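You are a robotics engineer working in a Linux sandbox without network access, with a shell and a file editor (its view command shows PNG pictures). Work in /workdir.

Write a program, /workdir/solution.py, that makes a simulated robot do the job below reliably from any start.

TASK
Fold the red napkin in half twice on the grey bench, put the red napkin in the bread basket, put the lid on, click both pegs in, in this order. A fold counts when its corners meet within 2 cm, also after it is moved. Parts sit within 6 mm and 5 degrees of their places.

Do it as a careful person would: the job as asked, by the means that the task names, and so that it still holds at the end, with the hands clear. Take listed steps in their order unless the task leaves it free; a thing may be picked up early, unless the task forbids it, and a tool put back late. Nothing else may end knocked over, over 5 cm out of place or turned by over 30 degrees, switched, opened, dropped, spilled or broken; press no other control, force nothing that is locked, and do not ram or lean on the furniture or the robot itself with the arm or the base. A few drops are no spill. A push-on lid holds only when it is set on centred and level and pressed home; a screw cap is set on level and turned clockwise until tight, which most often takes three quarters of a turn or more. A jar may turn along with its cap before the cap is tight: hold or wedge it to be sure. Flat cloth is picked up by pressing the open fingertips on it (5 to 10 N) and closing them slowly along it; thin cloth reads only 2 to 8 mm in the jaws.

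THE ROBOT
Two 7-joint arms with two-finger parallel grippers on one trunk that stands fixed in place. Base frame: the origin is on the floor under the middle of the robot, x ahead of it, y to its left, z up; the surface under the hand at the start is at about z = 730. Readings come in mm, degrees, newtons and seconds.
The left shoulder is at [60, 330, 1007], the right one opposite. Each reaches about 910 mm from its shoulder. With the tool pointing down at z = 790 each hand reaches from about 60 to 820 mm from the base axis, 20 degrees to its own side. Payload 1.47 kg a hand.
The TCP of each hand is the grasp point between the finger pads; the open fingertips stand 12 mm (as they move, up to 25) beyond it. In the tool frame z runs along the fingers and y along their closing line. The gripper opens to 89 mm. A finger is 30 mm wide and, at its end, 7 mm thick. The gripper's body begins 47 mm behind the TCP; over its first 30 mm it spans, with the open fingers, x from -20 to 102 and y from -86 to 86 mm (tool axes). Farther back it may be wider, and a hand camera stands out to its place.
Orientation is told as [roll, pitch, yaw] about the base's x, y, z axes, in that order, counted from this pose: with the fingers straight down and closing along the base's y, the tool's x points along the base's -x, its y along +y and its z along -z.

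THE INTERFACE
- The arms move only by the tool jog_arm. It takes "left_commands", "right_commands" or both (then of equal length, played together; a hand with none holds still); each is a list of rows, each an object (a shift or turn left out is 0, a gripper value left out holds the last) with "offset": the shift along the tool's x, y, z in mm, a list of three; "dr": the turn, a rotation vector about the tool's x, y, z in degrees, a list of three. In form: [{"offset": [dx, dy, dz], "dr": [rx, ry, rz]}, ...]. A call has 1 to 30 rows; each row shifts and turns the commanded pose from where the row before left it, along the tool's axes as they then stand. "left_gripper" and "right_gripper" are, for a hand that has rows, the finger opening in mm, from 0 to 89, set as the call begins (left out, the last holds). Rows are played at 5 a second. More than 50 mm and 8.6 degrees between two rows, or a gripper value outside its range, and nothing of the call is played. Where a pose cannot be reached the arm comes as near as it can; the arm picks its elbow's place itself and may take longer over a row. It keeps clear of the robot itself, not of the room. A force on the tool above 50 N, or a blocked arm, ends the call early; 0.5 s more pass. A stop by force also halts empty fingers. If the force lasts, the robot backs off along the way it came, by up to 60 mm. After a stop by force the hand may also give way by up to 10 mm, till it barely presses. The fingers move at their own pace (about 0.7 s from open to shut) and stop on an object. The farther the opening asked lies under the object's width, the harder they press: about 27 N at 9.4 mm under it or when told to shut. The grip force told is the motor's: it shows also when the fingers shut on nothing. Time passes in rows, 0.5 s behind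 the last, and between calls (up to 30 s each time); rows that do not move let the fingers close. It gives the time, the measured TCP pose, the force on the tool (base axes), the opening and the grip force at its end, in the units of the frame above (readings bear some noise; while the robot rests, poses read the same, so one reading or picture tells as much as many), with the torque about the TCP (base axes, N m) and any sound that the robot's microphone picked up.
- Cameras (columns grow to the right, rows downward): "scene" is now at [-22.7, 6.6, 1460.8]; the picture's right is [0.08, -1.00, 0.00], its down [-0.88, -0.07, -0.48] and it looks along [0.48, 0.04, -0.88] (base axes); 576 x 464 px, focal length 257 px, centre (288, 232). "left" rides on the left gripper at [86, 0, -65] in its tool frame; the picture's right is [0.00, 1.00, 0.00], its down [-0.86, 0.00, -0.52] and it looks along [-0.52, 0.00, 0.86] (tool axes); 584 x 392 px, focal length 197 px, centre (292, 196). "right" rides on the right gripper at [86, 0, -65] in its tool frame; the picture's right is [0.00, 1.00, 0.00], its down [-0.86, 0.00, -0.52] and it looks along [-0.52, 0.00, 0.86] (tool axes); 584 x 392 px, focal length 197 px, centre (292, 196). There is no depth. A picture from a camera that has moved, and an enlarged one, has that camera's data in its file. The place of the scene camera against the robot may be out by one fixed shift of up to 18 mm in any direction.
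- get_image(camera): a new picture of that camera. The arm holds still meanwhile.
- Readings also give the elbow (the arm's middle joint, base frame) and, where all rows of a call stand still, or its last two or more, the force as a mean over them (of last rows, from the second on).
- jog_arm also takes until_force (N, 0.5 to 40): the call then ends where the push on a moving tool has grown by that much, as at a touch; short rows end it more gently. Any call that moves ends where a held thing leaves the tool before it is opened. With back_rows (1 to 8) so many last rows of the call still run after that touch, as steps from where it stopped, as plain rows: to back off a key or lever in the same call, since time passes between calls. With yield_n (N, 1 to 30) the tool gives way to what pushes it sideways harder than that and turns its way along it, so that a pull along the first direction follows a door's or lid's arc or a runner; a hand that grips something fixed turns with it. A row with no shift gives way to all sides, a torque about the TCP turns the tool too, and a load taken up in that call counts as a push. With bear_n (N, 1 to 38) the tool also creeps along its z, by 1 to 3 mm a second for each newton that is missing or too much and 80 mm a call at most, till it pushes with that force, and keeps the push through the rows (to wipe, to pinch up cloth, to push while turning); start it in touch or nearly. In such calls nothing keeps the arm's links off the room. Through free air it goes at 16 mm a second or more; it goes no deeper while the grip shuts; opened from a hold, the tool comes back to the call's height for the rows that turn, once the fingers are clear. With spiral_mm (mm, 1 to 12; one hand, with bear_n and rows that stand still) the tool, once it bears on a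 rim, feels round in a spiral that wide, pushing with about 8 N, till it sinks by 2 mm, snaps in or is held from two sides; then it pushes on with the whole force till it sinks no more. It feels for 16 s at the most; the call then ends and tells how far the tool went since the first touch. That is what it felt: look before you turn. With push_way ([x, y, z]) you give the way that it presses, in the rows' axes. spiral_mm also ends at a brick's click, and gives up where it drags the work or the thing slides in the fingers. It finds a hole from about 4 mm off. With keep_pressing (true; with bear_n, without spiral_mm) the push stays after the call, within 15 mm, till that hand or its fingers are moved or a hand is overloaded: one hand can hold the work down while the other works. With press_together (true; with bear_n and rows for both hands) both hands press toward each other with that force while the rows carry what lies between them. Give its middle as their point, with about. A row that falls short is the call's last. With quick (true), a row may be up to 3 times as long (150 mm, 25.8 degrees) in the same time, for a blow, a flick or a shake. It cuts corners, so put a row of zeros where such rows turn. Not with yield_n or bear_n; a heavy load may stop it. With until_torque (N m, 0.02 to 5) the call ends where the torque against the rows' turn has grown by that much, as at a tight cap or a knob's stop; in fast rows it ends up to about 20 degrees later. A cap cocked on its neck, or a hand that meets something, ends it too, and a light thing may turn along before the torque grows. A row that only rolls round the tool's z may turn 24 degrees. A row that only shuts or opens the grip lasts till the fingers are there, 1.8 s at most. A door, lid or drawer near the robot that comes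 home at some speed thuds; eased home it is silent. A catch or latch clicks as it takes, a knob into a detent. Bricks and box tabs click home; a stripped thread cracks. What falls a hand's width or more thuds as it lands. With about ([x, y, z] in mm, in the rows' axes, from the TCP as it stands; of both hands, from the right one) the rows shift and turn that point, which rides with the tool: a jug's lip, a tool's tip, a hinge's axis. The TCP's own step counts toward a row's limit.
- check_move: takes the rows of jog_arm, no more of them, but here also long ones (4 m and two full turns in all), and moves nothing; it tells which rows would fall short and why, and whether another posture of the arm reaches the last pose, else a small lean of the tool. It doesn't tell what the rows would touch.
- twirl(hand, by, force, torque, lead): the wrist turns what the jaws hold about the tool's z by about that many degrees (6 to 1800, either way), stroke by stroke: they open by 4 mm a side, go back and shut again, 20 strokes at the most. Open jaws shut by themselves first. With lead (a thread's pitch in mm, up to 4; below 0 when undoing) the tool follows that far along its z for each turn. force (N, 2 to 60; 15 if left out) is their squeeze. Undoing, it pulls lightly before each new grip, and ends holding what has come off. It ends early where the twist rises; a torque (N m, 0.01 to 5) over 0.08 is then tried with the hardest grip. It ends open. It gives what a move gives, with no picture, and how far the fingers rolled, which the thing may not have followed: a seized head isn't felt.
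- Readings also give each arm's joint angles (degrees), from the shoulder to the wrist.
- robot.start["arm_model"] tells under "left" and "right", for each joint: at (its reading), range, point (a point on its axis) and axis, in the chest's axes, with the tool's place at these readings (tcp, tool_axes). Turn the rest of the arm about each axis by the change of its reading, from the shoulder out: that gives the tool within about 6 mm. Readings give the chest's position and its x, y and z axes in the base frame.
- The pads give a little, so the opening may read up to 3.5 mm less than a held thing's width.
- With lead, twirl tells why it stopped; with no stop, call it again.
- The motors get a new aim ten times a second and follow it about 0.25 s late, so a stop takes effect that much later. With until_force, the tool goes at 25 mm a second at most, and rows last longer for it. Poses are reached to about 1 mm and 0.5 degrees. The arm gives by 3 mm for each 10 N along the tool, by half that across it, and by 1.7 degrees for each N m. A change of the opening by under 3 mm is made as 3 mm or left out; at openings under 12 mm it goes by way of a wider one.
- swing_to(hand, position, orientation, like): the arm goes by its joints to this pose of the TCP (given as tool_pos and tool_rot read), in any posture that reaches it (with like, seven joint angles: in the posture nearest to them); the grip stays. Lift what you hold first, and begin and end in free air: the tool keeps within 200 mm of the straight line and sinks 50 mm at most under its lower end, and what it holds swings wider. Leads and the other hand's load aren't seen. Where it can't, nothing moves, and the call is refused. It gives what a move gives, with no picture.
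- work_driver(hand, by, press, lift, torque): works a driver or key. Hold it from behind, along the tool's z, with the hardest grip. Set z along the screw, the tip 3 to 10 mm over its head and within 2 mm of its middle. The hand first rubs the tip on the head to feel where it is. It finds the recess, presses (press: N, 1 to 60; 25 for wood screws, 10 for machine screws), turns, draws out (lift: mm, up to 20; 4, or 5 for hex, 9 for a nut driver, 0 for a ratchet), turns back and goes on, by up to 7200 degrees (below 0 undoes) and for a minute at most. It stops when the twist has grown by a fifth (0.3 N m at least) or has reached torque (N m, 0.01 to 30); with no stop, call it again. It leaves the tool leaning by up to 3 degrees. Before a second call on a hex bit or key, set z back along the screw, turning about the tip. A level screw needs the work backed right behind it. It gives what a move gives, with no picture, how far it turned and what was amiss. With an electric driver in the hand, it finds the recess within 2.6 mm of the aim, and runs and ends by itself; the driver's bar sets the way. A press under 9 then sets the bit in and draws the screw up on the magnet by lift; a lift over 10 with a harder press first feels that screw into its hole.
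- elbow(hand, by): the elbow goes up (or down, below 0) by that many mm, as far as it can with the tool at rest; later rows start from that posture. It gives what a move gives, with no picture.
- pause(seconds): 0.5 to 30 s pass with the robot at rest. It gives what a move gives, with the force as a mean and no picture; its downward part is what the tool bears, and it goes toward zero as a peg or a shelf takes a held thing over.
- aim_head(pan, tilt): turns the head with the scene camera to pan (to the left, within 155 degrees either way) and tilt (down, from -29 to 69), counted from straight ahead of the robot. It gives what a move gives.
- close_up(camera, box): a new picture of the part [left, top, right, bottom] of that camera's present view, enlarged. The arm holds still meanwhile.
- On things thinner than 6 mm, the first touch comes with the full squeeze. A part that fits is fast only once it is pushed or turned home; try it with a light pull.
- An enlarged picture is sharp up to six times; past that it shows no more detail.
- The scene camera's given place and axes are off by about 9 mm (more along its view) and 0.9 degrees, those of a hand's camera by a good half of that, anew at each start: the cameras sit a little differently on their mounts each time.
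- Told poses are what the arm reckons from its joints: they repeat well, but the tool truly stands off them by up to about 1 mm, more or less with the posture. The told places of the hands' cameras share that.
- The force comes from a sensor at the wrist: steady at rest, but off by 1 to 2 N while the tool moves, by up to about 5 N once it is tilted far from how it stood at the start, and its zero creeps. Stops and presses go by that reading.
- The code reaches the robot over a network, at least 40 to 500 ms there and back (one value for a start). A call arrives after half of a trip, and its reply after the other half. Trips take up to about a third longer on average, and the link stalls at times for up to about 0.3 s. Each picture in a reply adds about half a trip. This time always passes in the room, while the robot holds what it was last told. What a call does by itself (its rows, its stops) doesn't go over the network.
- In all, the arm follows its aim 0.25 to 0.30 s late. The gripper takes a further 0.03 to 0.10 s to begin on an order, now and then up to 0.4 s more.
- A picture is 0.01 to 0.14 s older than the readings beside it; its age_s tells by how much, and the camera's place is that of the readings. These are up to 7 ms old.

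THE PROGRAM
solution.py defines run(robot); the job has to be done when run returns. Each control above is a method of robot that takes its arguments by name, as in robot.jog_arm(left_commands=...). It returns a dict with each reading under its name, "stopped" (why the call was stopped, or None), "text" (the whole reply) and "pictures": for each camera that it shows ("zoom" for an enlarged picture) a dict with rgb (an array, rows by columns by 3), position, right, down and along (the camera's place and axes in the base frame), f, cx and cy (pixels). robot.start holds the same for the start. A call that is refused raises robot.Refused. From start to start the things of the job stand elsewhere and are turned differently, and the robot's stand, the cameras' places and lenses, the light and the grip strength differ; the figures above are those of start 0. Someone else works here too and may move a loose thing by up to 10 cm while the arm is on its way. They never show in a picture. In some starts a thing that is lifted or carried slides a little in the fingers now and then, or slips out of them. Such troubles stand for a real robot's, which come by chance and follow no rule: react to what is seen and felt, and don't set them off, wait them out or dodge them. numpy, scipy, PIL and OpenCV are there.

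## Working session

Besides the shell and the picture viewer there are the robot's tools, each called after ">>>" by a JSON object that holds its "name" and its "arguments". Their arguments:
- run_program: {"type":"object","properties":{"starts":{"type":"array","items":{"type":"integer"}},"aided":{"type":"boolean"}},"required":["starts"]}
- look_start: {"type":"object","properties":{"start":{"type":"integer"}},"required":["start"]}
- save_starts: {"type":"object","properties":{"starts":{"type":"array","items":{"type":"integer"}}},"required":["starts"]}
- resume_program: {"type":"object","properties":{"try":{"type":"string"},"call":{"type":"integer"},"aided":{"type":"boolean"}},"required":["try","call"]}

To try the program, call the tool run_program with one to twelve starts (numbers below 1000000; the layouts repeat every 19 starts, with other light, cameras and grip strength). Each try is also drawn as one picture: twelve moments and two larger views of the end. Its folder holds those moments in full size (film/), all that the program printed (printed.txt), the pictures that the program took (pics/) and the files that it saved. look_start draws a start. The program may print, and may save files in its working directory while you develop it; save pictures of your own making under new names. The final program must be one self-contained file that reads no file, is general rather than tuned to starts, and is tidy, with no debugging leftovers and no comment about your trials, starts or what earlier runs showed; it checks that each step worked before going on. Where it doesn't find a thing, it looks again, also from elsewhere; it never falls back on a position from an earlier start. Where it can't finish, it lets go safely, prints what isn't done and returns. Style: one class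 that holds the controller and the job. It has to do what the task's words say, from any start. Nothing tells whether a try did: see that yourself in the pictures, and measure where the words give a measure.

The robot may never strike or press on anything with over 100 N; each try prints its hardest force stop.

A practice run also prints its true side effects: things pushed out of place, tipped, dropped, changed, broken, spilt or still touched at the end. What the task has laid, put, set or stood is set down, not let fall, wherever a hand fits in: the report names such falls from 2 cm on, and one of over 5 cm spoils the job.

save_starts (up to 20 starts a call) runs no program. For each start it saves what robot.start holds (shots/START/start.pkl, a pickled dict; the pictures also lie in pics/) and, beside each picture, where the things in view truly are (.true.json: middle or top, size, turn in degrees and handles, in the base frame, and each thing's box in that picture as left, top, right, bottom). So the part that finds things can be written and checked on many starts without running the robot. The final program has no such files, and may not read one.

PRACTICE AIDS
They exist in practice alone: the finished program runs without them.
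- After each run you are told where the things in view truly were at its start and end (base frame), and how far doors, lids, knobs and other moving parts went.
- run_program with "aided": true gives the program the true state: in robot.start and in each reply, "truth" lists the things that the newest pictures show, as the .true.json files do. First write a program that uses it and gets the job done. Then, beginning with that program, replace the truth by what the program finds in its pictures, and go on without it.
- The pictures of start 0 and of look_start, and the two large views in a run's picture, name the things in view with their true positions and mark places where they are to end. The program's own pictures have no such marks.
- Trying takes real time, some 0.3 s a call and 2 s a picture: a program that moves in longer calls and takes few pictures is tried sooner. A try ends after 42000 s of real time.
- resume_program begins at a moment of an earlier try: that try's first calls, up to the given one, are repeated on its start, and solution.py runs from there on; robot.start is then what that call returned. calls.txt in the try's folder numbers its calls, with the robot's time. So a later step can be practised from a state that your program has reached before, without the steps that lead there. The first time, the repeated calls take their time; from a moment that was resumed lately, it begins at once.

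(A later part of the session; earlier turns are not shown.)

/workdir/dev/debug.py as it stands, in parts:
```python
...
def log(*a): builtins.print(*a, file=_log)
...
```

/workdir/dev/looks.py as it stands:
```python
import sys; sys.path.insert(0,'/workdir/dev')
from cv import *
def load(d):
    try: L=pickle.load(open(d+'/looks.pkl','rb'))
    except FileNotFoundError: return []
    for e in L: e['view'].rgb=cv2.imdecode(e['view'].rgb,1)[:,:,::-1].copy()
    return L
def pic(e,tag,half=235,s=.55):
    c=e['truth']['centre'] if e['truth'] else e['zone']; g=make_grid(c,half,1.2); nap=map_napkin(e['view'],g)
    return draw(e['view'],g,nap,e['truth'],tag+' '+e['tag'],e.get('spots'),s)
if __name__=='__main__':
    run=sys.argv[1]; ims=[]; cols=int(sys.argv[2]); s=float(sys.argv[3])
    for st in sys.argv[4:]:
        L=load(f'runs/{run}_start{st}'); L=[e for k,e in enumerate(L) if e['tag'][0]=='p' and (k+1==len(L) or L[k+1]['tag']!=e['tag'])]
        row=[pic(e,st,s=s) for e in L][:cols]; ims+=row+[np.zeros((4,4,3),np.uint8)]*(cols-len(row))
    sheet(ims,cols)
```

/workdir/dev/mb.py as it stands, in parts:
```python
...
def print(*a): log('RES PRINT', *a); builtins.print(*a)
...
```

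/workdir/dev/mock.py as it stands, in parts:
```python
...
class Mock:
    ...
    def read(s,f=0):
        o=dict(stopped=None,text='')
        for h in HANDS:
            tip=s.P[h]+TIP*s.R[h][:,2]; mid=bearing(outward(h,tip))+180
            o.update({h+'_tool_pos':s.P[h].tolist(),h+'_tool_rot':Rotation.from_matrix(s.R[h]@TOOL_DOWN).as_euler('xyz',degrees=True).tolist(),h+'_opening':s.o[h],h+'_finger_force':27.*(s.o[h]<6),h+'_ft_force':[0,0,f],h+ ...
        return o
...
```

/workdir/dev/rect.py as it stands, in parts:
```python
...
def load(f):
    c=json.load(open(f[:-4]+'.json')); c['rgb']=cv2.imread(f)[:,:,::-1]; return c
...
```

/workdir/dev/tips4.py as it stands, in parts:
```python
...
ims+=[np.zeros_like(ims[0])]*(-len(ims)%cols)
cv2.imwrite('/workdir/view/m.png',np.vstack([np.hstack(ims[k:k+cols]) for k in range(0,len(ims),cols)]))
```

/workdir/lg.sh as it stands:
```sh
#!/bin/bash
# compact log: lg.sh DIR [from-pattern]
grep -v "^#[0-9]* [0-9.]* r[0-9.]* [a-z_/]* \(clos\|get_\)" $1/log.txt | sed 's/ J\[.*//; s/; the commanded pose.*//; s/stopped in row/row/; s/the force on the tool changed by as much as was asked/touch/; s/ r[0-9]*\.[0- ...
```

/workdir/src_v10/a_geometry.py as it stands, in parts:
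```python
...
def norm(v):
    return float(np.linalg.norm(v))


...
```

```bash
cd /workdir; ./lg.sh runs/129_start85 300 | awk '/RES part/{c++} c>=1' | grep -B5 -A3 "Trying again" | sed 's/F\[[^]]*\]//g' | head -120
```

```text
#161 326.8 put_lid/carry_lid/take_knob right=2 rightG=50.0 r [380.5 126.7 785.9] y164  o50.4/0
#162 328.3 put_lid/carry_lid/take_knob right=4 until_force=8 r [381.1 127.1 763.9] y164  o50.4/0
#163 329.7 put_lid/carry_lid/take_knob/hold right=1 rightG=0.0 r [381.1 127. 763.8] y164  o31.9/28
#164 331.1 put_lid/carry_lid right=4 r [381.2 126.9 839.1] y164  o31.9/27
#165 332.9 put_lid/carry_lid right=12 r [380.3 -35.5 840.1] y168 l[ 1. -0.]  o0.0/22 > row 6 (right hand): the held thing left the tool
RES PRINT Trying again: something slipped out of a hand
#166 334.1 recover/put_back/hold left=1 right=1 leftG=67.6 rightG=40.0 l [ 399.9 440.3 1010.9] y-90  o67.6/0 r [380.2 -35.6 839.9] y168  o40.0/0
#167 335.3 recover/put_back left=3 right=3 l [ 400.2 440.2 1071. ] y-90  o67.6/0 r [379.9 -35.5 900.2] y168 l[ 1. -0.]  o40.0/0
#168 338.5 recover/rest/travel left=12 right=12 l [ 399.6 440.3 1009.8] y-90  o67.6/0 r [ 400.4 -440.5 1010.3] y90  o40.0/0
--
#193 371.3 note_weaves/locate/look/travel left=6 l [ 341.7 -17.3 1018.1] y-90 l[ 0. 13.]  o67.6/0
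#196 375.3 look/make_room/rest/travel left=13 l [ 399.9 440.7 1010.3] y-90  o67.6/0
#197 378.3 put_lid/locate/look/travel right=12 r [ 373.3 -85.6 1046.9] y90 l[ 0. -13.]  o40.0/0
#200 380.3 put_lid/locate/look/travel right=5 r [ 401.6 -92.5 1047. ] y90 l[ -0. -13.]  o40.0/0
#203 382.4 put_lid/locate/look/travel right=6 r [ 339.8 -65.4 1047.2] y90 l[ 0. -13.]  o40.0/0
RES PRINT Trying again: the basket's holes are not seen
#206 383.7 recover/put_back/hold left=1 right=1 leftG=85.6 rightG=58.0 l [ 399.9 440.2 1010.2] y-90  o85.6/0 r [ 339.9 -65.4 1047.2] y90 l[ 0. -13.]  o58.0/0
#207 384.9 recover/put_back left=3 right=3 l [ 399.3 440.3 1069.7] y-90  o85.6/0 r [ 340. -65.2 1107.4] y90 l[ 0. -13.]  o58.0/0
#208 387.9 recover/rest/travel left=11 right=11 l [ 400.7 439.8 1010.9] y-90  o85.6/0 r [ 398.5 -441. 1008.8] y90  o58.0/0
--
#226 408.5 put_lid/measure_lid/look/travel right=7 r [ 393.6 -82.8 1002.9] y90 l[ 0. -13.]  o58.0/0
#228 413.1 put_lid/measure_lid/travel right=18 rightG=64.0 r [ 354.7 -103.8 816.5] y-143  o64.0/0
#229 413.9 put_lid/measure_lid/take_knob right=1 rightG=64.0 r [356.4 -98.9 794.6] y-142  o68.0/7
#230 415.3 put_lid/measure_lid/take_knob right=1 rightG=64.0 r [ 355.1 -108.8 786.2] y-143  o62.8/4
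#231 416.4 put_lid/measure_lid/take_knob right=4 until_force=8 r [ 355.4 -109.3 787. ] y-143 l[ 1. -1.]  o61.6/1 > row 3 (right hand): touch
RES PRINT Trying again: the fingers landed on the knob
#232 417.9 recover/put_back/hold left=1 right=1 leftG=89.0 rightG=79.6 l [ 399.4 440.3 1009.6] y-90  o88.8/0 r [ 355.3 -109.2 787.8] y-143  o81.6/1
#233 419.1 recover/put_back left=3 right=3 l [ 399.3 440. 1069.6] y-90  o88.3/0 r [ 354.2 -110.8 844. ] y-143  o79.6/0
#234 423.3 recover/rest/travel left=18 right=18 l [ 399.9 439.8 1010.8] y-90  o88.8/0 r [ 399.2 -440.1 1009.5] y90  o79.6/0
--
#252 444.6 put_lid/measure_lid/look/travel right=7 r [ 419.8 64.2 1003.1] y90 l[ 0. -13.]  o79.6/0
#254 450.1 put_lid/measure_lid/travel right=20 rightG=64.0 r [398.2 17.9 844. ] y-135  o63.6/0
#255 450.9 put_lid/measure_lid/take_knob right=1 rightG=64.0 r [399.4 16.3 815.7] y-134  o63.6/0
#256 452.4 put_lid/measure_lid/take_knob right=4 until_force=8 r [399.5 17.4 794.4] y-134  o63.6/0
#257 454.1 put_lid/measure_lid/take_knob/hold right=1 rightG=0.0 r [399.5 17.4 794.5] y-134  o31.2/28
RES PRINT Trying again: the lid lies askew
#258 456.3 recover/put_back/travel right=8 r [412.2 195.2 788.3] y-134  o31.2/26
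#259 457.9 recover/put_back right=5 until_force=4 r [412. 195.3 764.5] y-134  o31.6/27
#260 458.9 recover/put_back/hold left=1 right=1 leftG=89.0 rightG=49.6 l [ 399.6 439.9 1009.5] y-90  o88.8/0 r [412. 195.2 764.5] y-134  o49.6/0
--
#279 494.3 look/make_room/rest/travel left=9 l [ 400.5 440.9 1010.8] y-90  o88.8/0
#280 497.2 put_lid/locate/look/travel right=11 r [ 380.6 -146.4 1047.8] y90 l[ 0. -13.]  o49.6/0
#282 500.2 measure_lid/locate/look/travel right=14 r [ 246.7 229.9 1021.5] y90 l[ 16. -13.]  o49.6/0 > right hand out of reach, approached as far as the arm can: row 11 (row 11: the arm would meet the other arm; short by 13.0 mm and 1.0 degrees)
#283 501.0 measure_lid/locate/look/travel right=3 r [ 246.4 229.8 1021.7] y90 l[ 16. -13.]  o49.6/0 > right hand out of reach, approached as far as the arm can: row 1 (row 1: the arm would meet the other arm; short by 14.0 mm and 1.0 degrees)
#284 501.8 measure_lid/locate/look/travel right=3 r [ 246.4 229.8 1021.7] y90 l[ 16. -13.]  o49.6/0 > right hand out of reach, approached as far as the arm can: row 1 (row 1: the arm would meet the other arm; short by 14.0 mm and 0.0 degrees)
RES PRINT Trying again: a hand does not get to its place
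#285 502.8 recover/put_back/hold left=1 right=1 leftG=89.0 rightG=67.6 l [ 400.6 440.4 1010.8] y-90  o88.8/0 r [ 246.4 229.8 1021.7] y90 l[ 16. -13.]  o67.6/0
#286 504.0 recover/put_back left=3 right=3 l [ 401.6 440.7 1070. ] y-90  o88.3/0 r [ 239.8 210.1 1081.2] y90 l[ 16. -13.]  o67.6/0
#287 508.1 recover/rest/travel left=17 right=17 l [ 399.4 439.7 1010.4] y-90  o88.8/0 r [ 398. -441.5 1009.1] y90  o67.6/0
--
#317 558.8 fetch_peg/examine/look/travel left=9 leftG=40.0 l [366.6 314.4 851.2] y-90  o39.6/0
#319 564.0 stand_peg/fetch_peg/take_peg/travel left=20 leftG=26.0 l [382.4 384. 759.3] y135  o25.6/0
#320 565.7 click_peg/stand_peg/fetch_peg/take_peg left=5 until_force=8 l [383.3 382.5 731.4] y135  o25.6/0
#321 566.9 stand_peg/fetch_peg/take_peg/hold left=1 leftG=0.0 l [383.2 382.5 731.3] y135  o7.6/27
#322 571.3 click_peg/stand_peg/hand_over/travel left=21 right=21 leftG=0.0 rightG=40.0 l [469.1 176.7 804.1] y-96 l[ -0. -43.]  o0.0/22 r [467.1 102.9 881.4] y176 l[ 0. 42.]  o39.6/0 > row 20 (left hand): the held thing left the tool
RES PRINT Trying again: something slipped out of a hand
#323 572.5 recover/put_back/hold left=1 right=1 leftG=40.0 rightG=57.6 l [468.9 176.6 804.3] y-96 l[ -0. -43.]  o40.0/0 r [467.1 102.4 881.3] y176 l[ 0. 43.]  o57.6/0
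#324 573.9 recover/put_back left=3 right=3 l [468.7 176.9 864.4] y-96 l[ -0. -43.]  o40.0/0 r [466.6 103.2 941.5] y176 l[ 0. 42.]  o57.6/0
#325 577.5 recover/rest/travel left=15 right=15 l [ 400. 440.2 1009.9] y-90  o40.0/0 r [ 400.5 -440.7 1009.7] y90  o57.6/0
--
#367 658.7 fetch_peg/move_peg/take_peg/travel left=15 leftG=38.0 l [271.7 394.4 765.2] y-178 l[-18. -6.]  o39.6/0
#368 660.5 stand_peg/fetch_peg/move_peg/take_peg left=5 until_force=8 l [262.7 391. 737.5] y-179 l[-18. -6.]  o39.6/0
#369 661.5 fetch_peg/move_peg/take_peg/hold left=1 leftG=0.0 l [262.6 391. 737.5] y-179 l[-18. -6.]  o20.8/27
#370 664.5 move_peg/make_room/rest/travel right=12 r [ 400.1 -440.5 1010.3] y90  o0.0/22
#371 666.8 stand_peg/fetch_peg/move_peg/travel left=7 l [377.7 214.6 745.8] y180 l[-19. -5.]  o0.0/19 > row 7 (left hand): the held thing left the tool
RES PRINT Trying again: something slipped out of a hand
#372 668.0 recover/put_back/hold left=1 right=1 leftG=40.0 rightG=40.0 l [377.8 214.8 746. ] y180 l[-18. -5.]  o40.0/0 r [ 400.4 -440.5 1010.2] y90  o40.0/0
#373 669.2 recover/put_back left=3 right=3 l [377.4 215. 806.3] y-180 l[-18. -5.]  o40.0/0 r [ 399.5 -440.2 1070. ] y90  o40.0/0
#374 672.6 recover/rest/travel left=14 right=14 l [ 401.6 439.2 1009.7] y-90  o40.0/0 r [ 400.2 -440.5 1009.7] y90  o40.0/0
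--
#380 681.8 click_peg/peg_stands/look/travel right=11 r [ 360.8 -269.5 910.8] y90  o40.0/0
#382 684.8 fetch_peg/examine/look/travel left=11 leftG=40.0 l [422.7 96.5 850.4] y-90  o40.0/0
#384 689.3 stand_peg/fetch_peg/take_peg/travel left=18 leftG=26.0 l [439.3 170.7 760.2] y150  o25.9/0
#385 691.1 click_peg/stand_peg/fetch_peg/take_peg left=5 until_force=8 l [438.8 170.9 731.1] y150  o25.9/0
#386 692.1 stand_peg/fetch_peg/take_peg/hold left=1 leftG=0.0 l [438.9 170.9 731.1] y150  o0.0/22
RES PRINT Trying again: the peg was missed
#387 693.3 recover/put_back/hold left=1 right=1 leftG=40.0 rightG=58.0 l [438.9 170.9 731.2] y150  o40.0/0 r [ 361. -269.5 910.9] y90  o58.0/0
#388 694.5 recover/put_back left=3 right=3 l [438.6 171.1 790.8] y150  o40.0/0 r [ 361.5 -269.3 971.2] y90  o58.0/0
#389 698.7 recover/rest/travel left=18 right=18 l [ 399.5 439.8 1010.5] y-90  o40.0/0 r [ 400.3 -440.4 1009.9] y90  o58.0/0
--
#397 711.3 fetch_peg/examine/look/travel left=11 leftG=40.0 l [342.3 164.5 850. ] y-90  o40.0/0
#399 715.0 stand_peg/fetch_peg/take_peg/travel left=13 leftG=26.0 l [360.9 253.4 759.1] y-165  o25.9/0
#400 716.7 click_peg/stand_peg/fetch_peg/take_peg left=5 until_force=8 l [361.9 253.9 732.6] y-165  o25.9/0
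#401 717.9 stand_peg/fetch_peg/take_peg/hold left=1 leftG=0.0 l [361.8 253.9 732.5] y-164  o7.9/26
#402 719.8 click_peg/stand_peg/hand_over/travel left=16 right=16 leftG=0.0 rightG=40.0 l [401.7 224. 804.7] y-138 l[ -0. -16.]  o0.0/22 r [ 399.9 -135.8 897.9] y121 l[ 0. 15.]  o40.0/0 > row 7 (left hand): the held thing left the tool
RES PRINT Trying again: something slipped out of a hand
#403 721.0 recover/put_back/hold left=1 right=1 leftG=40.0 rightG=58.0 l [401.6 224.1 804.5] y-138 l[ -0. -16.]  o40.0/0 r [ 399.7 -135.8 897.6] y121 l[ 0. 15.]  o58.0/0
#404 722.2 recover/put_back left=3 right=3 l [401.1 224.1 865.1] y-138 l[ -0. -16.]  o40.0/0 r [ 399.3 -135.9 957.4] y121 l[ 0. 15.]  o58.0/0
#405 724.7 recover/rest/travel left=9 right=9 l [ 400.5 440. 1010.1] y-90  o40.0/0 r [ 400.9 -440.3 1010.7] y90  o58.0/0
```

```bash
cd /workdir; cat > dev/t41.py <<'EOF'
import sys, pickle, glob, numpy as np
np.set_printoptions(suppress=True, linewidth=200, precision=0)
for d in sorted(glob.glob('runs/%s_start*' % sys.argv[1])):
    try: L = pickle.load(open(d + '/looks.pkl', 'rb'))
    except Exception as e: continue
    for l in L:
        if l['tag'] in ('half', 'quarter', 'stowed') and l['truth']:
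            Q = np.array(l['truth']['own_corners']); w = l['way']; a = np.array([-w[1], w[0], 0])
            P = np.c_[(Q - Q.mean(0)) @ w, (Q - Q.mean(0)) @ a, Q[:, 2] - 730]
            print(d[-2:], l['tag'], P.round().astype(int).tolist(), {k: v for k, v in l['truth'].items() if k in ('lies_open', 'top_z')})
EOF
python3 dev/t41.py 129; ls runs/129_start85; cat runs/129_start85/printed.txt | tail -20
```

```text
81 half [[2, -171, 1], [-5, 173, 3], [1, 168, 2], [2, -171, 5]] {'top_z': 742.0, 'lies_open': 0.52}
81 quarter [[3, 1, 1], [2, -6, 1], [-6, 1, 1], [1, 4, 5]] {'top_z': 747.0, 'lies_open': 0.26}
81 stowed [[6, 2, 5], [1, -3, 5], [-11, 1, 5], [4, 1, 10]] {'top_z': 763.0, 'lies_open': 0.26}
83 half [[2, -170, 1], [-3, 171, 1], [3, 171, 1], [-2, -172, 1]] {'top_z': 743.0, 'lies_open': 0.51}
83 quarter [[4, 0, 2], [3, -4, 1], [-9, 5, 1], [2, -1, 3]] {'top_z': 746.0, 'lies_open': 0.25}
83 stowed [[2, 1, 6], [-1, -2, 6], [-2, 2, 5], [2, -2, 8]] {'top_z': 751.0, 'lies_open': 0.26}
85 half [[1, 173, 8], [2, -168, 2], [1, -173, 1], [-4, 169, 7]] {'top_z': 741.0, 'lies_open': 0.52}
85 quarter [[-6, -1, 1], [-1, 5, 5], [3, 3, 5], [5, -6, 1]] {'top_z': 745.0, 'lies_open': 0.27}
85 stowed [[-12, 0, 5], [4, 1, 10], [5, 4, 8], [2, -5, 5]] {'top_z': 761.0, 'lies_open': 0.26}
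86 half [[0, 172, 5], [4, -170, 5], [-1, -172, 2], [-2, 170, 3]] {'top_z': 741.0, 'lies_open': 0.52}
86 quarter [[-6, 3, 1], [0, 2, 7], [0, -3, 4], [6, -3, 1]] {'top_z': 746.0, 'lies_open': 0.24}
86 stowed [[-3, 3, 5], [3, -2, 9], [-2, -1, 8], [2, 0, 5]] {'top_z': 765.0, 'lies_open': 0.25}
87 half [[1, 170, 8], [1, -171, 5], [1, -171, 4], [-4, 172, 8]] {'top_z': 745.0, 'lies_open': 0.51}
87 quarter [[-8, 0, 1], [2, -1, 6], [2, 2, 5], [4, -1, 1]] {'top_z': 745.0, 'lies_open': 0.26}
89 half [[0, -172, 1], [-6, 174, 3], [2, 171, 1], [3, -174, 1]] {'top_z': 745.0, 'lies_open': 0.51}
89 quarter [[2, -2, 1], [4, -4, 1], [-9, 4, 3], [2, 2, 2]] {'top_z': 747.0, 'lies_open': 0.25}
89 stowed [[1, -2, 6], [0, -1, 5], [-5, 4, 6], [3, -1, 6]] {'top_z': 752.0, 'lies_open': 0.26}
90 half [[0, -173, 1], [-1, 170, 1], [0, 171, 1], [1, -169, 4]] {'top_z': 741.0, 'lies_open': 0.52}
90 quarter [[3, 2, 3], [3, -4, 1], [-4, -2, 1], [-1, 4, 8]] {'top_z': 746.0, 'lies_open': 0.26}
90 stowed [[1, 1, 10], [2, -2, 5], [-2, 0, 5], [-1, 1, 13]] {'top_z': 750.0, 'lies_open': 0.26}
calls.txt
film
film.png
log.txt
looks.pkl
moved_129.png
moved_131.png
pics
printed.txt
solution.py
state_flat73.pkl
state_flat75.pkl
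state_half89.pkl
state_part139.pkl
state_part316.pkl
state_part364.pkl
state_part447.pkl
state_quarter116.pkl
state_stowed139.pkl
tip_01.png
tip_02.png
tip_03.png
Trying again: something slipped out of a hand
Trying again: the basket's holes are not seen
Trying again: the fingers landed on the knob
Trying again: the lid lies askew
Trying again: a hand does not get to its place
Trying again: something slipped out of a hand
Trying again: something slipped out of a hand
Trying again: the peg was missed
Trying again: something slipped out of a hand
The job is done.
```

```bash
cd /workdir; for s in 81 83 85 86 87 89 90; do grep "RES hanging" runs/129_start$s/log.txt | tail -1; done; ./lg.sh runs/129_start83 330 | awk '/=== half/{c++} c>=1' | head -60
```

```text
RES hanging [[747, 74, 15], [739, 71, 19], [744, 76, 26], [754, 79, 21]] max 17 open 0.05 top 194.0 op 3.2 2.7
RES hanging [[697, 133, 18], [695, 128, 18], [679, 135, 28], [697, 129, 23]] max 20 open 0.05 top 195.0 op 3.2 2.8
RES hanging [[669, 222, 19], [696, 227, 21], [678, 225, 13], [670, 217, 17]] max 28 open 0.05 top 194.0 op 2.9 3.6
RES hanging [[677, 80, 23], [717, 82, 22], [707, 78, 19], [684, 76, 14]] max 40 open 0.06 top 197.0 op 2.7 4.0
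RES hanging [[735, 70, 21], [775, 75, 21], [759, 78, 16], [745, 73, 15]] max 40 open 0.06 top 194.0 op 2.9 3.2
RES hanging [[676, 128, 16], [669, 131, 17], [675, 135, 25], [679, 134, 20]] max 11 open 0.06 top 196.0 op 3.5 3.5
RES hanging [[688, 18, 14], [680, 15, 14], [674, 15, 20], [696, 22, 21]] max 23 open 0.06 top 195.0 op 2.9 4.0
RES === half true 5 seen 5
#63 146.8 advance_napkin/fold_again/travel left=16 right=16 leftG=22.0 rightG=47.0 l [480.9 121.5 773.6] y-120 l[ -7. -13.] F[-0.1, 0.0, -0.1] o22.0/0 r [417.6 10.4 773.3] y60 l[ 7. 12.] F[-0.2, -0.2, 0.0] o46.8/0
RES middle call 64 t 147 sides 341 5 342 4 diag 341 342 open 0.51 top 13.0
RES === middle -2.4 true -5.2
#66 148.6 advance_napkin/fold_again left=3 l [484.5 121. 738.6] y-120 l[ -7. -12.] F[0.1, -0.1, -0.1] o22.0/0
#67 150.3 pinch_fold/pinch/press/travel right=5 rightG=47.0 r [421.3 9.5 755.8] y60 l[ 7. 12.] F[-0.2, 0.3, 0.1] o46.8/0
#68 151.9 fold_again/pinch_fold/pinch/press right=4 until_force=12 r [422.4 9. 733.7] y60 l[ 7. 12.] F[-0.4, -0.1, -0.5] o46.8/0
#69 152.9 pinch_fold/pinch/press/hold right=2 bear_n=12 r [425.6 12.1 732.7] y60 l[ 7. 12.] F[-2.7, -3.1, 13.8][-0.16, 0.03, -0.04] o48.0/3
#70 155.4 fold_again/pinch_fold/pinch/hold right=1 rightG=0.0 bear_n=12 r [427.2 13.8 734.7] y60 l[ 8. 13.] F[-0.3, -0.4, 12.2][-0.11, -0.03, -0.02] o3.2/28
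#71 156.3 advance_napkin/fold_again/pinch_fold/pinch right=1 r [423.9 10.5 738.5] y60 l[ 7. 12.] F[0.2, 0.3, -0.5] o2.8/28
RES op [2.8]
#72 158.2 advance_napkin/fold_again left=6 right=6 l [473.1 102.2 741. ] y-120 l[ -7. -13.] F[0.1, -0.1, -0.1] o22.0/0 r [410.9 -9.6 735.2] y60 l[ 7. 12.] F[0.1, 0.3, 0.3] o2.8/28
RES === drawn T 26 -1 B 26 0 top 23.0 u [130, 127, 125, 131]
#75 159.7 advance_napkin/fold_again/hold left=1 leftG=0.0 l [473.1 102.3 740.8] y-120 l[ -7. -13.] F[0.1, -0.2, -0.1] o3.2/28
RES === ridge 2.8 3.2
RES === shut T 30 -1 B 30 0 top 25.0 u [131, 128, 127, 132]
#78 166.8 advance_napkin/fold_again/lay_fold left=25 right=25 l [704.7 109.2 910.6] y-90 l[ 0. -14.] F[0.0, -0.2, 0.1] o3.2/28 r [705.8 -16.9 910.4] y90 l[ 6. 15.] F[-0.3, 0.4, 0.1] o2.8/28
RES hanging [[697, 133, 18], [695, 128, 18], [679, 135, 28], [697, 129, 23]] max 20 open 0.05 top 195.0 op 3.2 2.8
#80 170.5 advance_napkin/fold_again/lay_fold left=14 right=14 l [501.4 109.4 754.9] y-90 l[ 40. -14.] F[0.3, -0.7, 0.2] o3.2/28 r [501.4 -18.1 755.1] y90 l[40. 14.] F[-0.1, 0.5, -0.3] o2.8/28
#81 171.6 advance_napkin/fold_again/lay_fold/hold left=1 right=1 leftG=32.57142857142857 rightG=32.57142857142857 l [501.5 109.6 754.9] y-90 l[ 40. -14.] F[0.1, -0.5, 0.4] o32.0/0 r [501.2 -18. 755.2] y90 l[40. 14.] F[-0.2, 0.0, -0.4] o32.8/0
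#82 173.6 advance_napkin/fold_again/lay_fold left=5 right=5 l [460.6 110.8 810.3] y-90 l[ 12. -14.] F[0.0, -0.4, -0.3] o32.0/0 r [460.4 -17. 809.4] y90 l[12. 14.] F[-0.3, -0.4, -0.5] o32.8/0
#83 176.9 ease_arms/make_room/rest/travel right=13 r [ 400.1 -440.4 1009.9] y90 F[-0.2, 0.2, -0.3] o32.8/0
#84 179.8 advance_napkin/ease_arms/straighten left=11 l [ 380.9 328.6 1081.4] y-90 F[0.0, -0.3, 0.0] o32.0/0
#85 183.6 advance_napkin/ease_arms/straighten swin hand=left position=[380.0, 330.0, 1105.0] orientation=[0, 0, 200] like=[5, -10, 0, 120, 0, 70, 0] l [ 379.6 330.5 1079.6] y-160 F[0.2, -0.1, 0.0] o32.0/0
#86 186.9 advance_napkin/view_napkin/travel left=13 right=13 l [ 524.9 -17.5 1103.9] y-90 l[ 8. 13.] F[0.0, -0.1, 0.0] o32.0/0 r [ 399.9 -440.1 1009.7] y90 F[-0.3, 0.0, -0.2] o32.8/0
RES f2 call 87 t 187 sides 4 15 12 2 diag 13 3 open 0.25 top 16.0
RES quarter call 87 t 187 sides 4 15 12 2 diag 13 3 open 0.25 top 16.0
MARK quarter87 call 87 t 186.9
RES === quarter true 15 seen 7
#88 190.7 look/make_room/rest/travel left=13 l [ 401.4 441.1 1010.1] y-90 F[0.1, -0.1, 0.2] o32.0/0
#89 193.4 advance_napkin/locate/look/travel right=10 r [ 568.5 -235.9 1047.1] y90 l[ -0. -13.] F[-0.4, 0.3, -0.3] o32.8/0
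#91 197.0 put_napkin/scoop/press/travel right=12 rightG=39.0 r [495.8 49.9 753.6] y90 l[ 3. -0.] F[-0.1, -0.3, 0.5] o38.8/0
#92 198.6 advance_napkin/put_napkin/scoop/press right=4 until_force=12 r [495.5 49.4 732.2] y91 l[ 3. -0.] F[-0.1, -0.1, -0.2] o38.8/0
#93 199.7 put_napkin/scoop/press/hold right=2 bear_n=12 r [496.5 49.5 730.6] y91 l[ 3. -0.] F[-4.2, -4.7, 13.7][-0.11, 0.21, 0.04] o39.6/2
#94 200.8 advance_napkin/put_napkin/scoop/slide right=2 rightG=26.0 bear_n=12 r [500.7 50.8 731.9] y90 l[4. 0.] F[-5.3, -2.9, 13.9][-0.18, 0.23, -0.03] o26.4/1
#95 202.5 advance_napkin/put_napkin/scoop/slide right=5 rightG=0.0 bear_n=12 r [512.7 52.1 731.8] y91 l[5. 1.] F[-2.7, 0.4, 10.8][0.0, -0.05, 0.02] o3.6/28
#96 203.6 advance_napkin/put_napkin/scoop right=2 r [512.1 48.4 736.3] y90 l[ 4. -0.] F[-0.4, 0.2, 0.1] o3.2/28
RES === scoop 3.2 err 15
#99 209.8 advance_napkin/put_napkin right=25 r [ 399.3 -196.3 751.5] y-121 F[0.0, 0.3, -0.2] o3.2/28
RES === moved 13
#101 214.5 advance_napkin/put_napkin right=19 r [ 623.3 -330.9 744.6] y-122 l[ 9. -5.] F[-1.6, 1.4, 6.7] o3.6/28
RES === moved 8
#103 217.4 advance_napkin/put_napkin/let_go/hold right=1 rightG=40.0 r [ 624.1 -331.4 746.5] y-122 l[ 9. -5.] F[-0.2, 0.1, -0.4] o40.4/0
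#104 218.8 advance_napkin/put_napkin/let_go right=4 r [ 621.6 -333.7 829.5] y-122 l[ 9. -5.] F[-0.1, 0.0, -0.1] o40.4/0
#105 224.1 advance_napkin/view_napkin/travel right=23 left=23 l [ 399.9 440.2 1009.7] y-90 F[0.1, -0.3, 0.0] o32.0/0 r [ 569.8 -235.7 1103.6] y90 l[ 0. -13.] F[-0.3, -0.2, -0.2] o40.4/0
RES f2 call 106 t 224 sides 4 4 6 4 diag 4 3 open 0.26 top 21.0
#107 226.4 advance_napkin/stowed_miss/look/travel right=6 r [ 568.2 -235.6 1033. ] y90 l[ 0. -13.] F[-0.3, 0.1, -0.2] o40.4/0
RES stowed call 108 t 226 sides 4 4 6 4 diag 4 3 open 0.26 top 21.0
MARK stowed108 call 108 t 226.4
RES === stowed true 6 seen 6
MARK part108 call 108 t 226.4
RES part True min 32
#109 228.7 measure_lid/locate/look/travel left=6 l [ 417.2 420.8 1018.8] y-90 l[ 0. 13.] F[0.0, 0.0, 0.1] o32.0/0
#111 232.8 put_lid/carry_lid/travel left=14 leftG=50.0 l [417.1 484.7 838.8] y-174 F[0.1, -0.3, 0.1] o50.0/0
#113 234.1 put_lid/carry_lid/take_knob left=2 leftG=50.0 l [415.5 484.5 786.2] y-174 F[0.2, -0.2, 0.1] o50.0/0
#114 235.7 put_lid/carry_lid/take_knob left=4 until_force=8 l [416.3 485.3 763.3] y-174 F[0.0, -0.2, 0.2] o50.0/0
#115 237.0 put_lid/carry_lid/take_knob/hold left=1 leftG=0.0 l [416.1 485.4 763.3] y-174 F[-0.3, -0.6, 0.4] o32.0/28
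#116 239.3 carry_lid/make_room/rest/travel right=8 r [ 399.1 -439. 1010.8] y90 F[-0.2, 0.1, -0.4] o40.4/0
#117 240.9 put_lid/carry_lid left=4 l [415.8 486.3 839.1] y-174 F[0.0, -0.3, -1.8] o32.0/28
#118 244.8 put_lid/carry_lid left=16 l [504.3 29.4 839.4] y149 F[0.1, -0.1, -1.7] o32.0/28
```

```bash
cd /workdir; cat dev/tags.py; python3 - <<'EOF'
import pickle, cv2, numpy as np
ims=[]
for s in (81,85,86,83,89,90):
    L=pickle.load(open(f'runs/129_start{s}/looks.pkl','rb'))
    l=[l for l in L if l['tag']=='stowed'][-1]
    im=cv2.imdecode(l['view'].rgb,1); v=l['view']
    for k,q in enumerate(l['truth']['own_corners']):
        d=(np.array(q)-v.place)@v.axes; uv=v.centre+v.f*d[:2]/d[2]
        cv2.circle(im,tuple(uv.astype(int).tolist()),3,(255,255,0),1)
    cv2.putText(im,str(s),(5,20),0,.7,(0,255,255),2); ims.append(im)
print([i.shape for i in ims])
h=min(i.shape[0] for i in ims); w=min(i.shape[1] for i in ims)
ims=[i[:h,:w] for i in ims]
cv2.imwrite('view/m.png',np.vstack([np.hstack(ims[:3]),np.hstack(ims[3:])]))
EOF
```

```text
# tags.py RUN COLS SCALE HALF tag,tag starts...
import sys; sys.path.insert(0,'/workdir/dev')
from looks import *
run=sys.argv[1]; cols=int(sys.argv[2]); s=float(sys.argv[3]); half=float(sys.argv[4]); tags=sys.argv[5].split(','); ims=[]
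for d in sorted(glob.glob(f'runs/{run}_*')):
    st=d.split('start')[-1]
    if sys.argv[6:] and st not in sys.argv[6:]: continue
    for e in load(d):
        if e['tag'] in tags: ims.append(pic(e,st,half,s))
sheet(ims,cols)
[(392, 584, 3), (392, 584, 3), (392, 584, 3), (392, 584, 3), (392, 584, 3), (392, 584, 3)]
```

View /workdir/view/m.png

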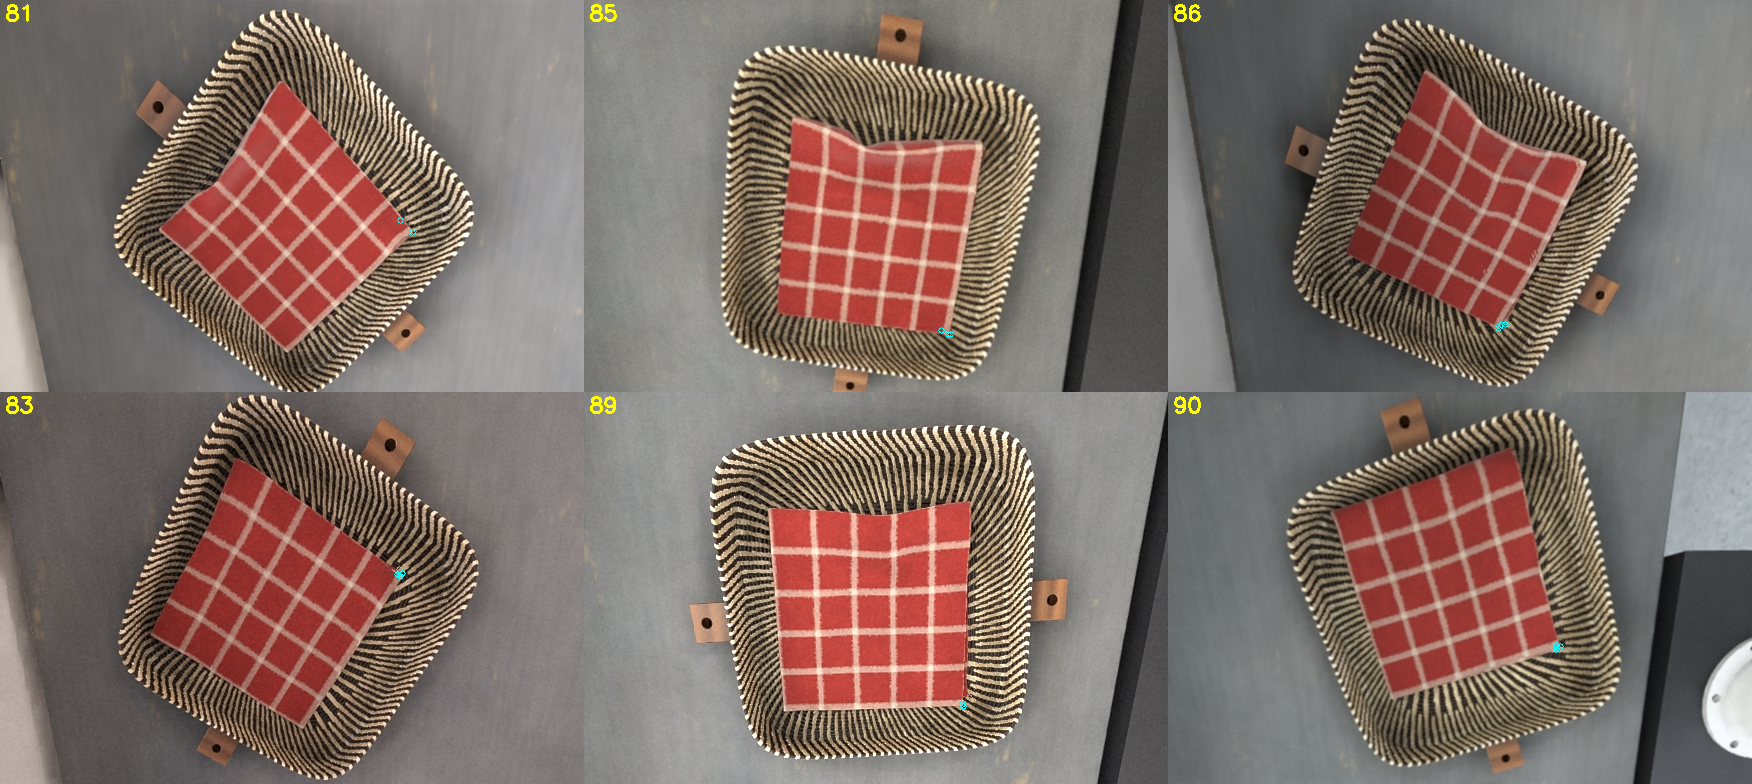

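```bash
cd /workdir; cat > dev/t42.py <<'EOF'
import sys, pickle, glob, re, numpy as np
np.set_printoptions(suppress=True, linewidth=200, precision=0)
for d in sorted(glob.glob('runs/1[012]*_start*')):
    try: L = pickle.load(open(d + '/looks.pkl', 'rb'))
    except Exception as e: continue
    q = None; txt = open(d + '/log.txt').read()
    for l in L:
        if l['tag'] in ('quarter', 'stowed') and l['truth']:
            Q = np.array(l['truth']['own_corners']); w = l['way']; a = np.array([-w[1], w[0], 0])
            P = np.c_[(Q - Q.mean(0)) @ w, (Q - Q.mean(0)) @ a, Q[:, 2] - 730]
            if l['tag'] == 'quarter': q = P; continue
            e = np.degrees(np.arctan2(-w[1], -w[0])); rel = (e - l['basket'].yaw + 45) % 180 - 45
            D = np.linalg.norm(P[:, None] - P, axis=2).max()
            print(d[5:], 'entry %4.0f rel %3.0f' % (e, rel), 'top', l['truth']['top_z'], 'D %.0f' % D, 'q', None if q is None else q[:, 0].round().astype(int).tolist(), 's', P[:, 0].round().astype(int).tolist(), P[:, 1].round().astype(int).tolist(), P[:, 2].round().astype(int).tolist(), re.findall(r'=== scoop (\S+)', txt)[-1:])
EOF
python3 dev/t42.py; ./lg.sh runs/129_start87 330 | tail -12
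```

```text
104_start19 entry -145 rel   0 top 762.0 D 10 q [5, 3, -9, 1] s [5, 3, -4, -4] [1, -3, -2, 4] [7, 6, 5, 7] ['4.4']
112_start44 entry  143 rel  90 top 764.0 D 11 q [6, 2, -8, 0] s [5, 3, -3, -5] [2, -1, 3, -4] [6, 5, 5, 7] ['6.5']
112_start45 entry -121 rel   0 top 769.0 D 17 q [-6, 2, 3, 0] s [-4, 2, 4, -2] [2, -4, 0, 2] [5, 5, 8, 20] ['4.3']
112_start49 entry -178 rel  90 top 756.0 D 9 q [2, 1, -3, 1] s [3, -4, 0, 1] [3, 3, -2, -5] [5, 6, 5, 5] ['5.2']
112_start50 entry -135 rel  90 top 763.0 D 14 q [-5, 4, -1, 1] s [0, 6, 1, -7] [4, 1, -2, -3] [5, 5, 6, 8] ['4.7']
112_start51 entry -176 rel   0 top 757.0 D 50 q [-8, 4, 2, 2] s [-17, 5, 8, 4] [29, -6, -7, -16] [8, 5, 5, 8] ['4.8']
116_start54 entry  170 rel  90 top 760.0 D 33 q [5, 4, -3, -7] s [10, 10, 1, -22] [2, -5, -3, 6] [5, 5, 5, 9] ['7.9']
116_start55 entry -171 rel  90 top 759.0 D 32 q [-6, -3, 5, 4] s [-5, 2, 4, -1] [14, -16, -7, 9] [5, 13, 15, 20] ['4.5']
116_start60 entry  134 rel  90 top 765.0 D 31 q [4, -8, -4, 8] s [4, -12, -1, 8] [3, 10, 1, -14] [5, 5, 5, 6] ['3.6']
116_start63 entry  143 rel  90 top 753.0 D 20 q [-3, 3, 5, -5] s [-4, 0, 7, -2] [9, -1, -4, -4] [5, 16, 15, 15] ['4.7']
117_start43 entry  -41 rel   0 top 771.0 D 10 q [4, 4, -6, -2] s [3, 2, -1, -4] [5, -3, -5, 3] [6, 6, 5, 7] ['2.8']
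117_start48 entry -115 rel  90 top 770.0 D 9 q [-1, -4, 2, 4] s [2, -5, 3, 0] [2, -1, 1, -2] [5, 9, 8, 6] ['2.8']
118_start69 entry  -45 rel   0 top 763.0 D 18 q [-9, 6, 4, -2] s [-10, 6, 8, -3] [4, -1, 4, -7] [5, 5, 5, 7] ['3.6']
118_start75 entry  -88 rel   0 top 746.0 D 8 q [-7, -2, 7, 3] s [-2, -3, 3, 2] [3, -3, 1, -2] [5, 11, 7, 5] ['4.0']
118_start78 entry  -63 rel   0 top 763.0 D 11 q [-6, 6, 7, -7] s [-6, 3, 4, -1] [-1, -6, 3, 4] [5, 5, 5, 7] ['3.2']
129_start81 entry  -41 rel   0 top 763.0 D 16 q [3, 2, -6, 1] s [6, 1, -11, 4] [2, -3, 1, 1] [5, 5, 5, 10] ['4.3']
129_start83 entry  -31 rel  90 top 751.0 D 7 q [4, 3, -9, 2] s [2, -1, -2, 2] [1, -2, 2, -2] [6, 6, 5, 8] ['3.2']
129_start85 entry  -98 rel   0 top 761.0 D 17 q [-6, -1, 3, 5] s [-12, 4, 5, 2] [0, 1, 4, -5] [5, 10, 8, 5] ['3.1']
129_start86 entry -115 rel  90 top 765.0 D 9 q [-6, 0, 0, 6] s [-3, 3, -2, 2] [3, -2, -1, 0] [5, 9, 8, 5] ['4.0']
129_start89 entry  -86 rel  90 top 752.0 D 10 q [2, 4, -9, 2] s [1, 0, -5, 3] [-2, -1, 4, -1] [6, 5, 6, 6] ['3.5']
129_start90 entry  -73 rel   0 top 750.0 D 9 q [3, 3, -4, -1] s [1, 2, -2, -1] [1, -2, 0, 1] [10, 5, 5, 13] ['3.2']
#159 396.7 advance_napkin/put_napkin/scoop/slide right=2 rightG=26.0 bear_n=12 r [555.6 -1.2 731.5] y89 l[ 4. -0.] F[-4.7, -2.9, 12.9][-0.01, 0.14, 0.01] o24.8/3
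#160 398.7 advance_napkin/put_napkin/scoop/slide right=5 rightG=0.0 bear_n=12 r [565.7 -0.7 731.3] y89 l[5. 0.] F[-3.3, -0.8, 10.7][0.1, -0.01, -0.01] o3.6/28
#161 400.8 advance_napkin/put_napkin/scoop right=2 r [565.6 -3.2 736. ] y89 l[4. 0.] F[-0.3, -0.4, 0.3] o3.2/29
RES === scoop 3.2 err 11
#164 405.9 advance_napkin/put_napkin right=17 r [ 620.7 -161.4 752.4] y-177 F[-0.2, -0.1, 0.6] o3.2/28
RES === moved 12
#166 411.2 advance_napkin/put_napkin right=19 r [ 633.6 -425.7 740.8] y-177 l[ 1. -10.] F[-0.6, -0.5, 0.6] o3.2/28
RES === moved 17
#168 413.1 advance_napkin/put_napkin/let_go/hold right=1 rightG=40.0 r [ 633.6 -425.7 741.2] y-177 l[ 1. -10.] F[-0.3, -0.4, 0.5] o40.4/0
#169 414.8 advance_napkin/put_napkin/let_go right=4 r [ 633.9 -425.7 831.1] y-177 l[ 1. -10.] F[-0.2, -0.6, 0.3] o40.4/0
Traceback (most recent call last): File "solution.py", line 1896, in run try: main(job) ~~~~^^^^^ File "solution.py", line 2038, in main JOB = job; job.run() ~~~~~~~^^ File "solution.py", line 1841, in run while parts and self.work(*parts[0][1:]): ~~~~~~~~~^^^^^^^^^^^^^^^ File "solution.py", line 2008, in _wk ok = _work(job, *a)
<run_path>.Enough
```

```bash
cd /workdir; ls shots | sort -n | tr '\n' ' '; echo; ls shots/8 shots/8/pics 2>/dev/null; python3 - <<'EOF'
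import json,glob,numpy as np
for s in sorted(int(d.split('/')[-1]) for d in glob.glob('shots/*')):
    T={}
    for f in glob.glob(f'shots/{s}/pics/*.true.json')+glob.glob(f'shots/{s}/*.true.json'):
        j=json.load(open(f)); j=j if isinstance(j,list) else j.get('things',j)
        for t in j:
            if isinstance(t,dict) and 'name' in t: T[(t['name'],tuple(np.round(t.get('centre',[0,0,0]))))]=t
    print(s,[(k[0][:9],[int(v) for v in k[1]]) for k in sorted(T) if any(w in k[0] for w in ('napkin','peg','lid','basket'))])
EOF
```

```text
0 1 2 3 4 5 6 7 8 9 10 11 12 13 14 15 16 17 18 19 
shots/8:
pics
start.pkl

shots/8/pics:
000_left.json
000_left.png
000_left.true.json
000_right.json
000_right.png
000_right.true.json
000_scene.json
000_scene.png
000_scene.true.json
0 [('bread bas', [0, 0, 0]), ('bread bas', [450, -345, 757]), ('red lid p', [235, 171, 740]), ('red lid p', [394, 187, 740]), ('red napki', [426, 38, 750]), ('woven bas', [383, 411, 757])]
1 [('bread bas', [0, 0, 0]), ('bread bas', [464, -425, 757]), ('red lid p', [373, 201, 740]), ('red lid p', [617, 142, 740]), ('red napki', [487, -15, 752]), ('woven bas', [439, 481, 757])]
2 [('bread bas', [0, 0, 0]), ('bread bas', [602, -346, 757]), ('red lid p', [607, 93, 740]), ('red lid p', [692, 43, 740]), ('red napki', [526, -34, 748]), ('woven bas', [458, 342, 757])]
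3 [('bread bas', [0, 0, 0]), ('bread bas', [458, -444, 757]), ('red lid p', [691, 292, 740]), ('red lid p', [705, 162, 740]), ('red napki', [404, 1, 751]), ('woven bas', [377, 337, 757])]
4 [('bread bas', [0, 0, 0]), ('bread bas', [597, -228, 757]), ('red lid p', [524, 177, 740]), ('red lid p', [602, 145, 740]), ('red napki', [526, 38, 750]), ('woven bas', [470, 400, 757])]
5 [('bread bas', [0, 0, 0]), ('bread bas', [653, -404, 757]), ('red lid p', [724, 111, 740]), ('red lid p', [751, 239, 740]), ('red napki', [521, -2, 752]), ('woven bas', [503, 380, 757])]
6 [('bread bas', [0, 0, 0]), ('bread bas', [446, -278, 757]), ('red lid p', [582, 475, 740]), ('red lid p', [682, 176, 740]), ('red napki', [458, 159, 755]), ('woven bas', [339, 449, 757])]
7 [('bread bas', [0, 0, 0]), ('bread bas', [569, -302, 757]), ('red lid p', [606, 457, 740]), ('red lid p', [790, 425, 740]), ('red napki', [433, 115, 750]), ('woven bas', [417, 485, 757])]
8 [('bread bas', [0, 0, 0]), ('bread bas', [651, -429, 757]), ('red lid p', [647, 99, 740]), ('red lid p', [723, 25, 740]), ('red napki', [694, -37, 753]), ('woven bas', [683, 369, 757])]
9 [('bread bas', [0, 0, 0]), ('bread bas', [379, -209, 757]), ('red lid p', [260, 217, 740]), ('red lid p', [365, 351, 740]), ('red napki', [446, 128, 751]), ('woven bas', [397, 599, 757])]
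10 [('bread bas', [0, 0, 0]), ('bread bas', [584, -372, 757]), ('red lid p', [373, 209, 740]), ('red lid p', [665, 147, 740]), ('red napki', [500, -1, 751]), ('woven bas', [422, 401, 757])]
11 [('bread bas', [0, 0, 0]), ('bread bas', [631, -361, 757]), ('red lid p', [732, 328, 740]), ('red lid p', [820, 224, 740]), ('red napki', [569, 9, 754]), ('woven bas', [511, 324, 757])]
12 [('bread bas', [0, 0, 0]), ('bread bas', [549, -293, 757]), ('red lid p', [293, 251, 740]), ('red lid p', [314, 85, 740]), ('red napki', [487, 25, 752]), ('woven bas', [550, 480, 757])]
13 [('bread bas', [0, 0, 0]), ('bread bas', [407, -263, 757]), ('red lid p', [395, 155, 740]), ('red lid p', [582, 99, 740]), ('red napki', [426, 38, 750]), ('woven bas', [395, 505, 757])]
14 [('bread bas', [0, 0, 0]), ('bread bas', [364, -414, 757]), ('red lid p', [543, -142, 740]), ('red lid p', [614, 323, 740]), ('red napki', [426, -62, 750]), ('woven bas', [349, 252, 757])]
15 [('bread bas', [0, 0, 0]), ('bread bas', [623, -369, 757]), ('red lid p', [666, 81, 740]), ('red lid p', [772, 119, 740]), ('red napki', [594, -50, 749]), ('woven bas', [492, 342, 757])]
16 [('bread bas', [0, 0, 0]), ('bread bas', [500, -342, 757]), ('red lid p', [703, -77, 740]), ('red lid p', [775, 201, 740]), ('red napki', [526, -12, 750]), ('woven bas', [472, 366, 757])]
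17 [('bread bas', [0, 0, 0]), ('bread bas', [362, -408, 757]), ('red lid p', [273, 206, 740]), ('red lid p', [592, 142, 740]), ('red napki', [376, -6, 752]), ('woven bas', [366, 447, 757])]
18 [('bread bas', [0, 0, 0]), ('bread bas', [506, -443, 757]), ('red lid p', [590, 162, 740]), ('red lid p', [780, 7, 740]), ('red napki', [536, -35, 752]), ('woven bas', [447, 371, 757])]
19 [('bread bas', [0, 0, 0]), ('bread bas', [450, -345, 757]), ('red lid p', [235, 171, 740]), ('red lid p', [394, 187, 740]), ('red napki', [426, 38, 750]), ('woven bas', [383, 411, 757])]
```

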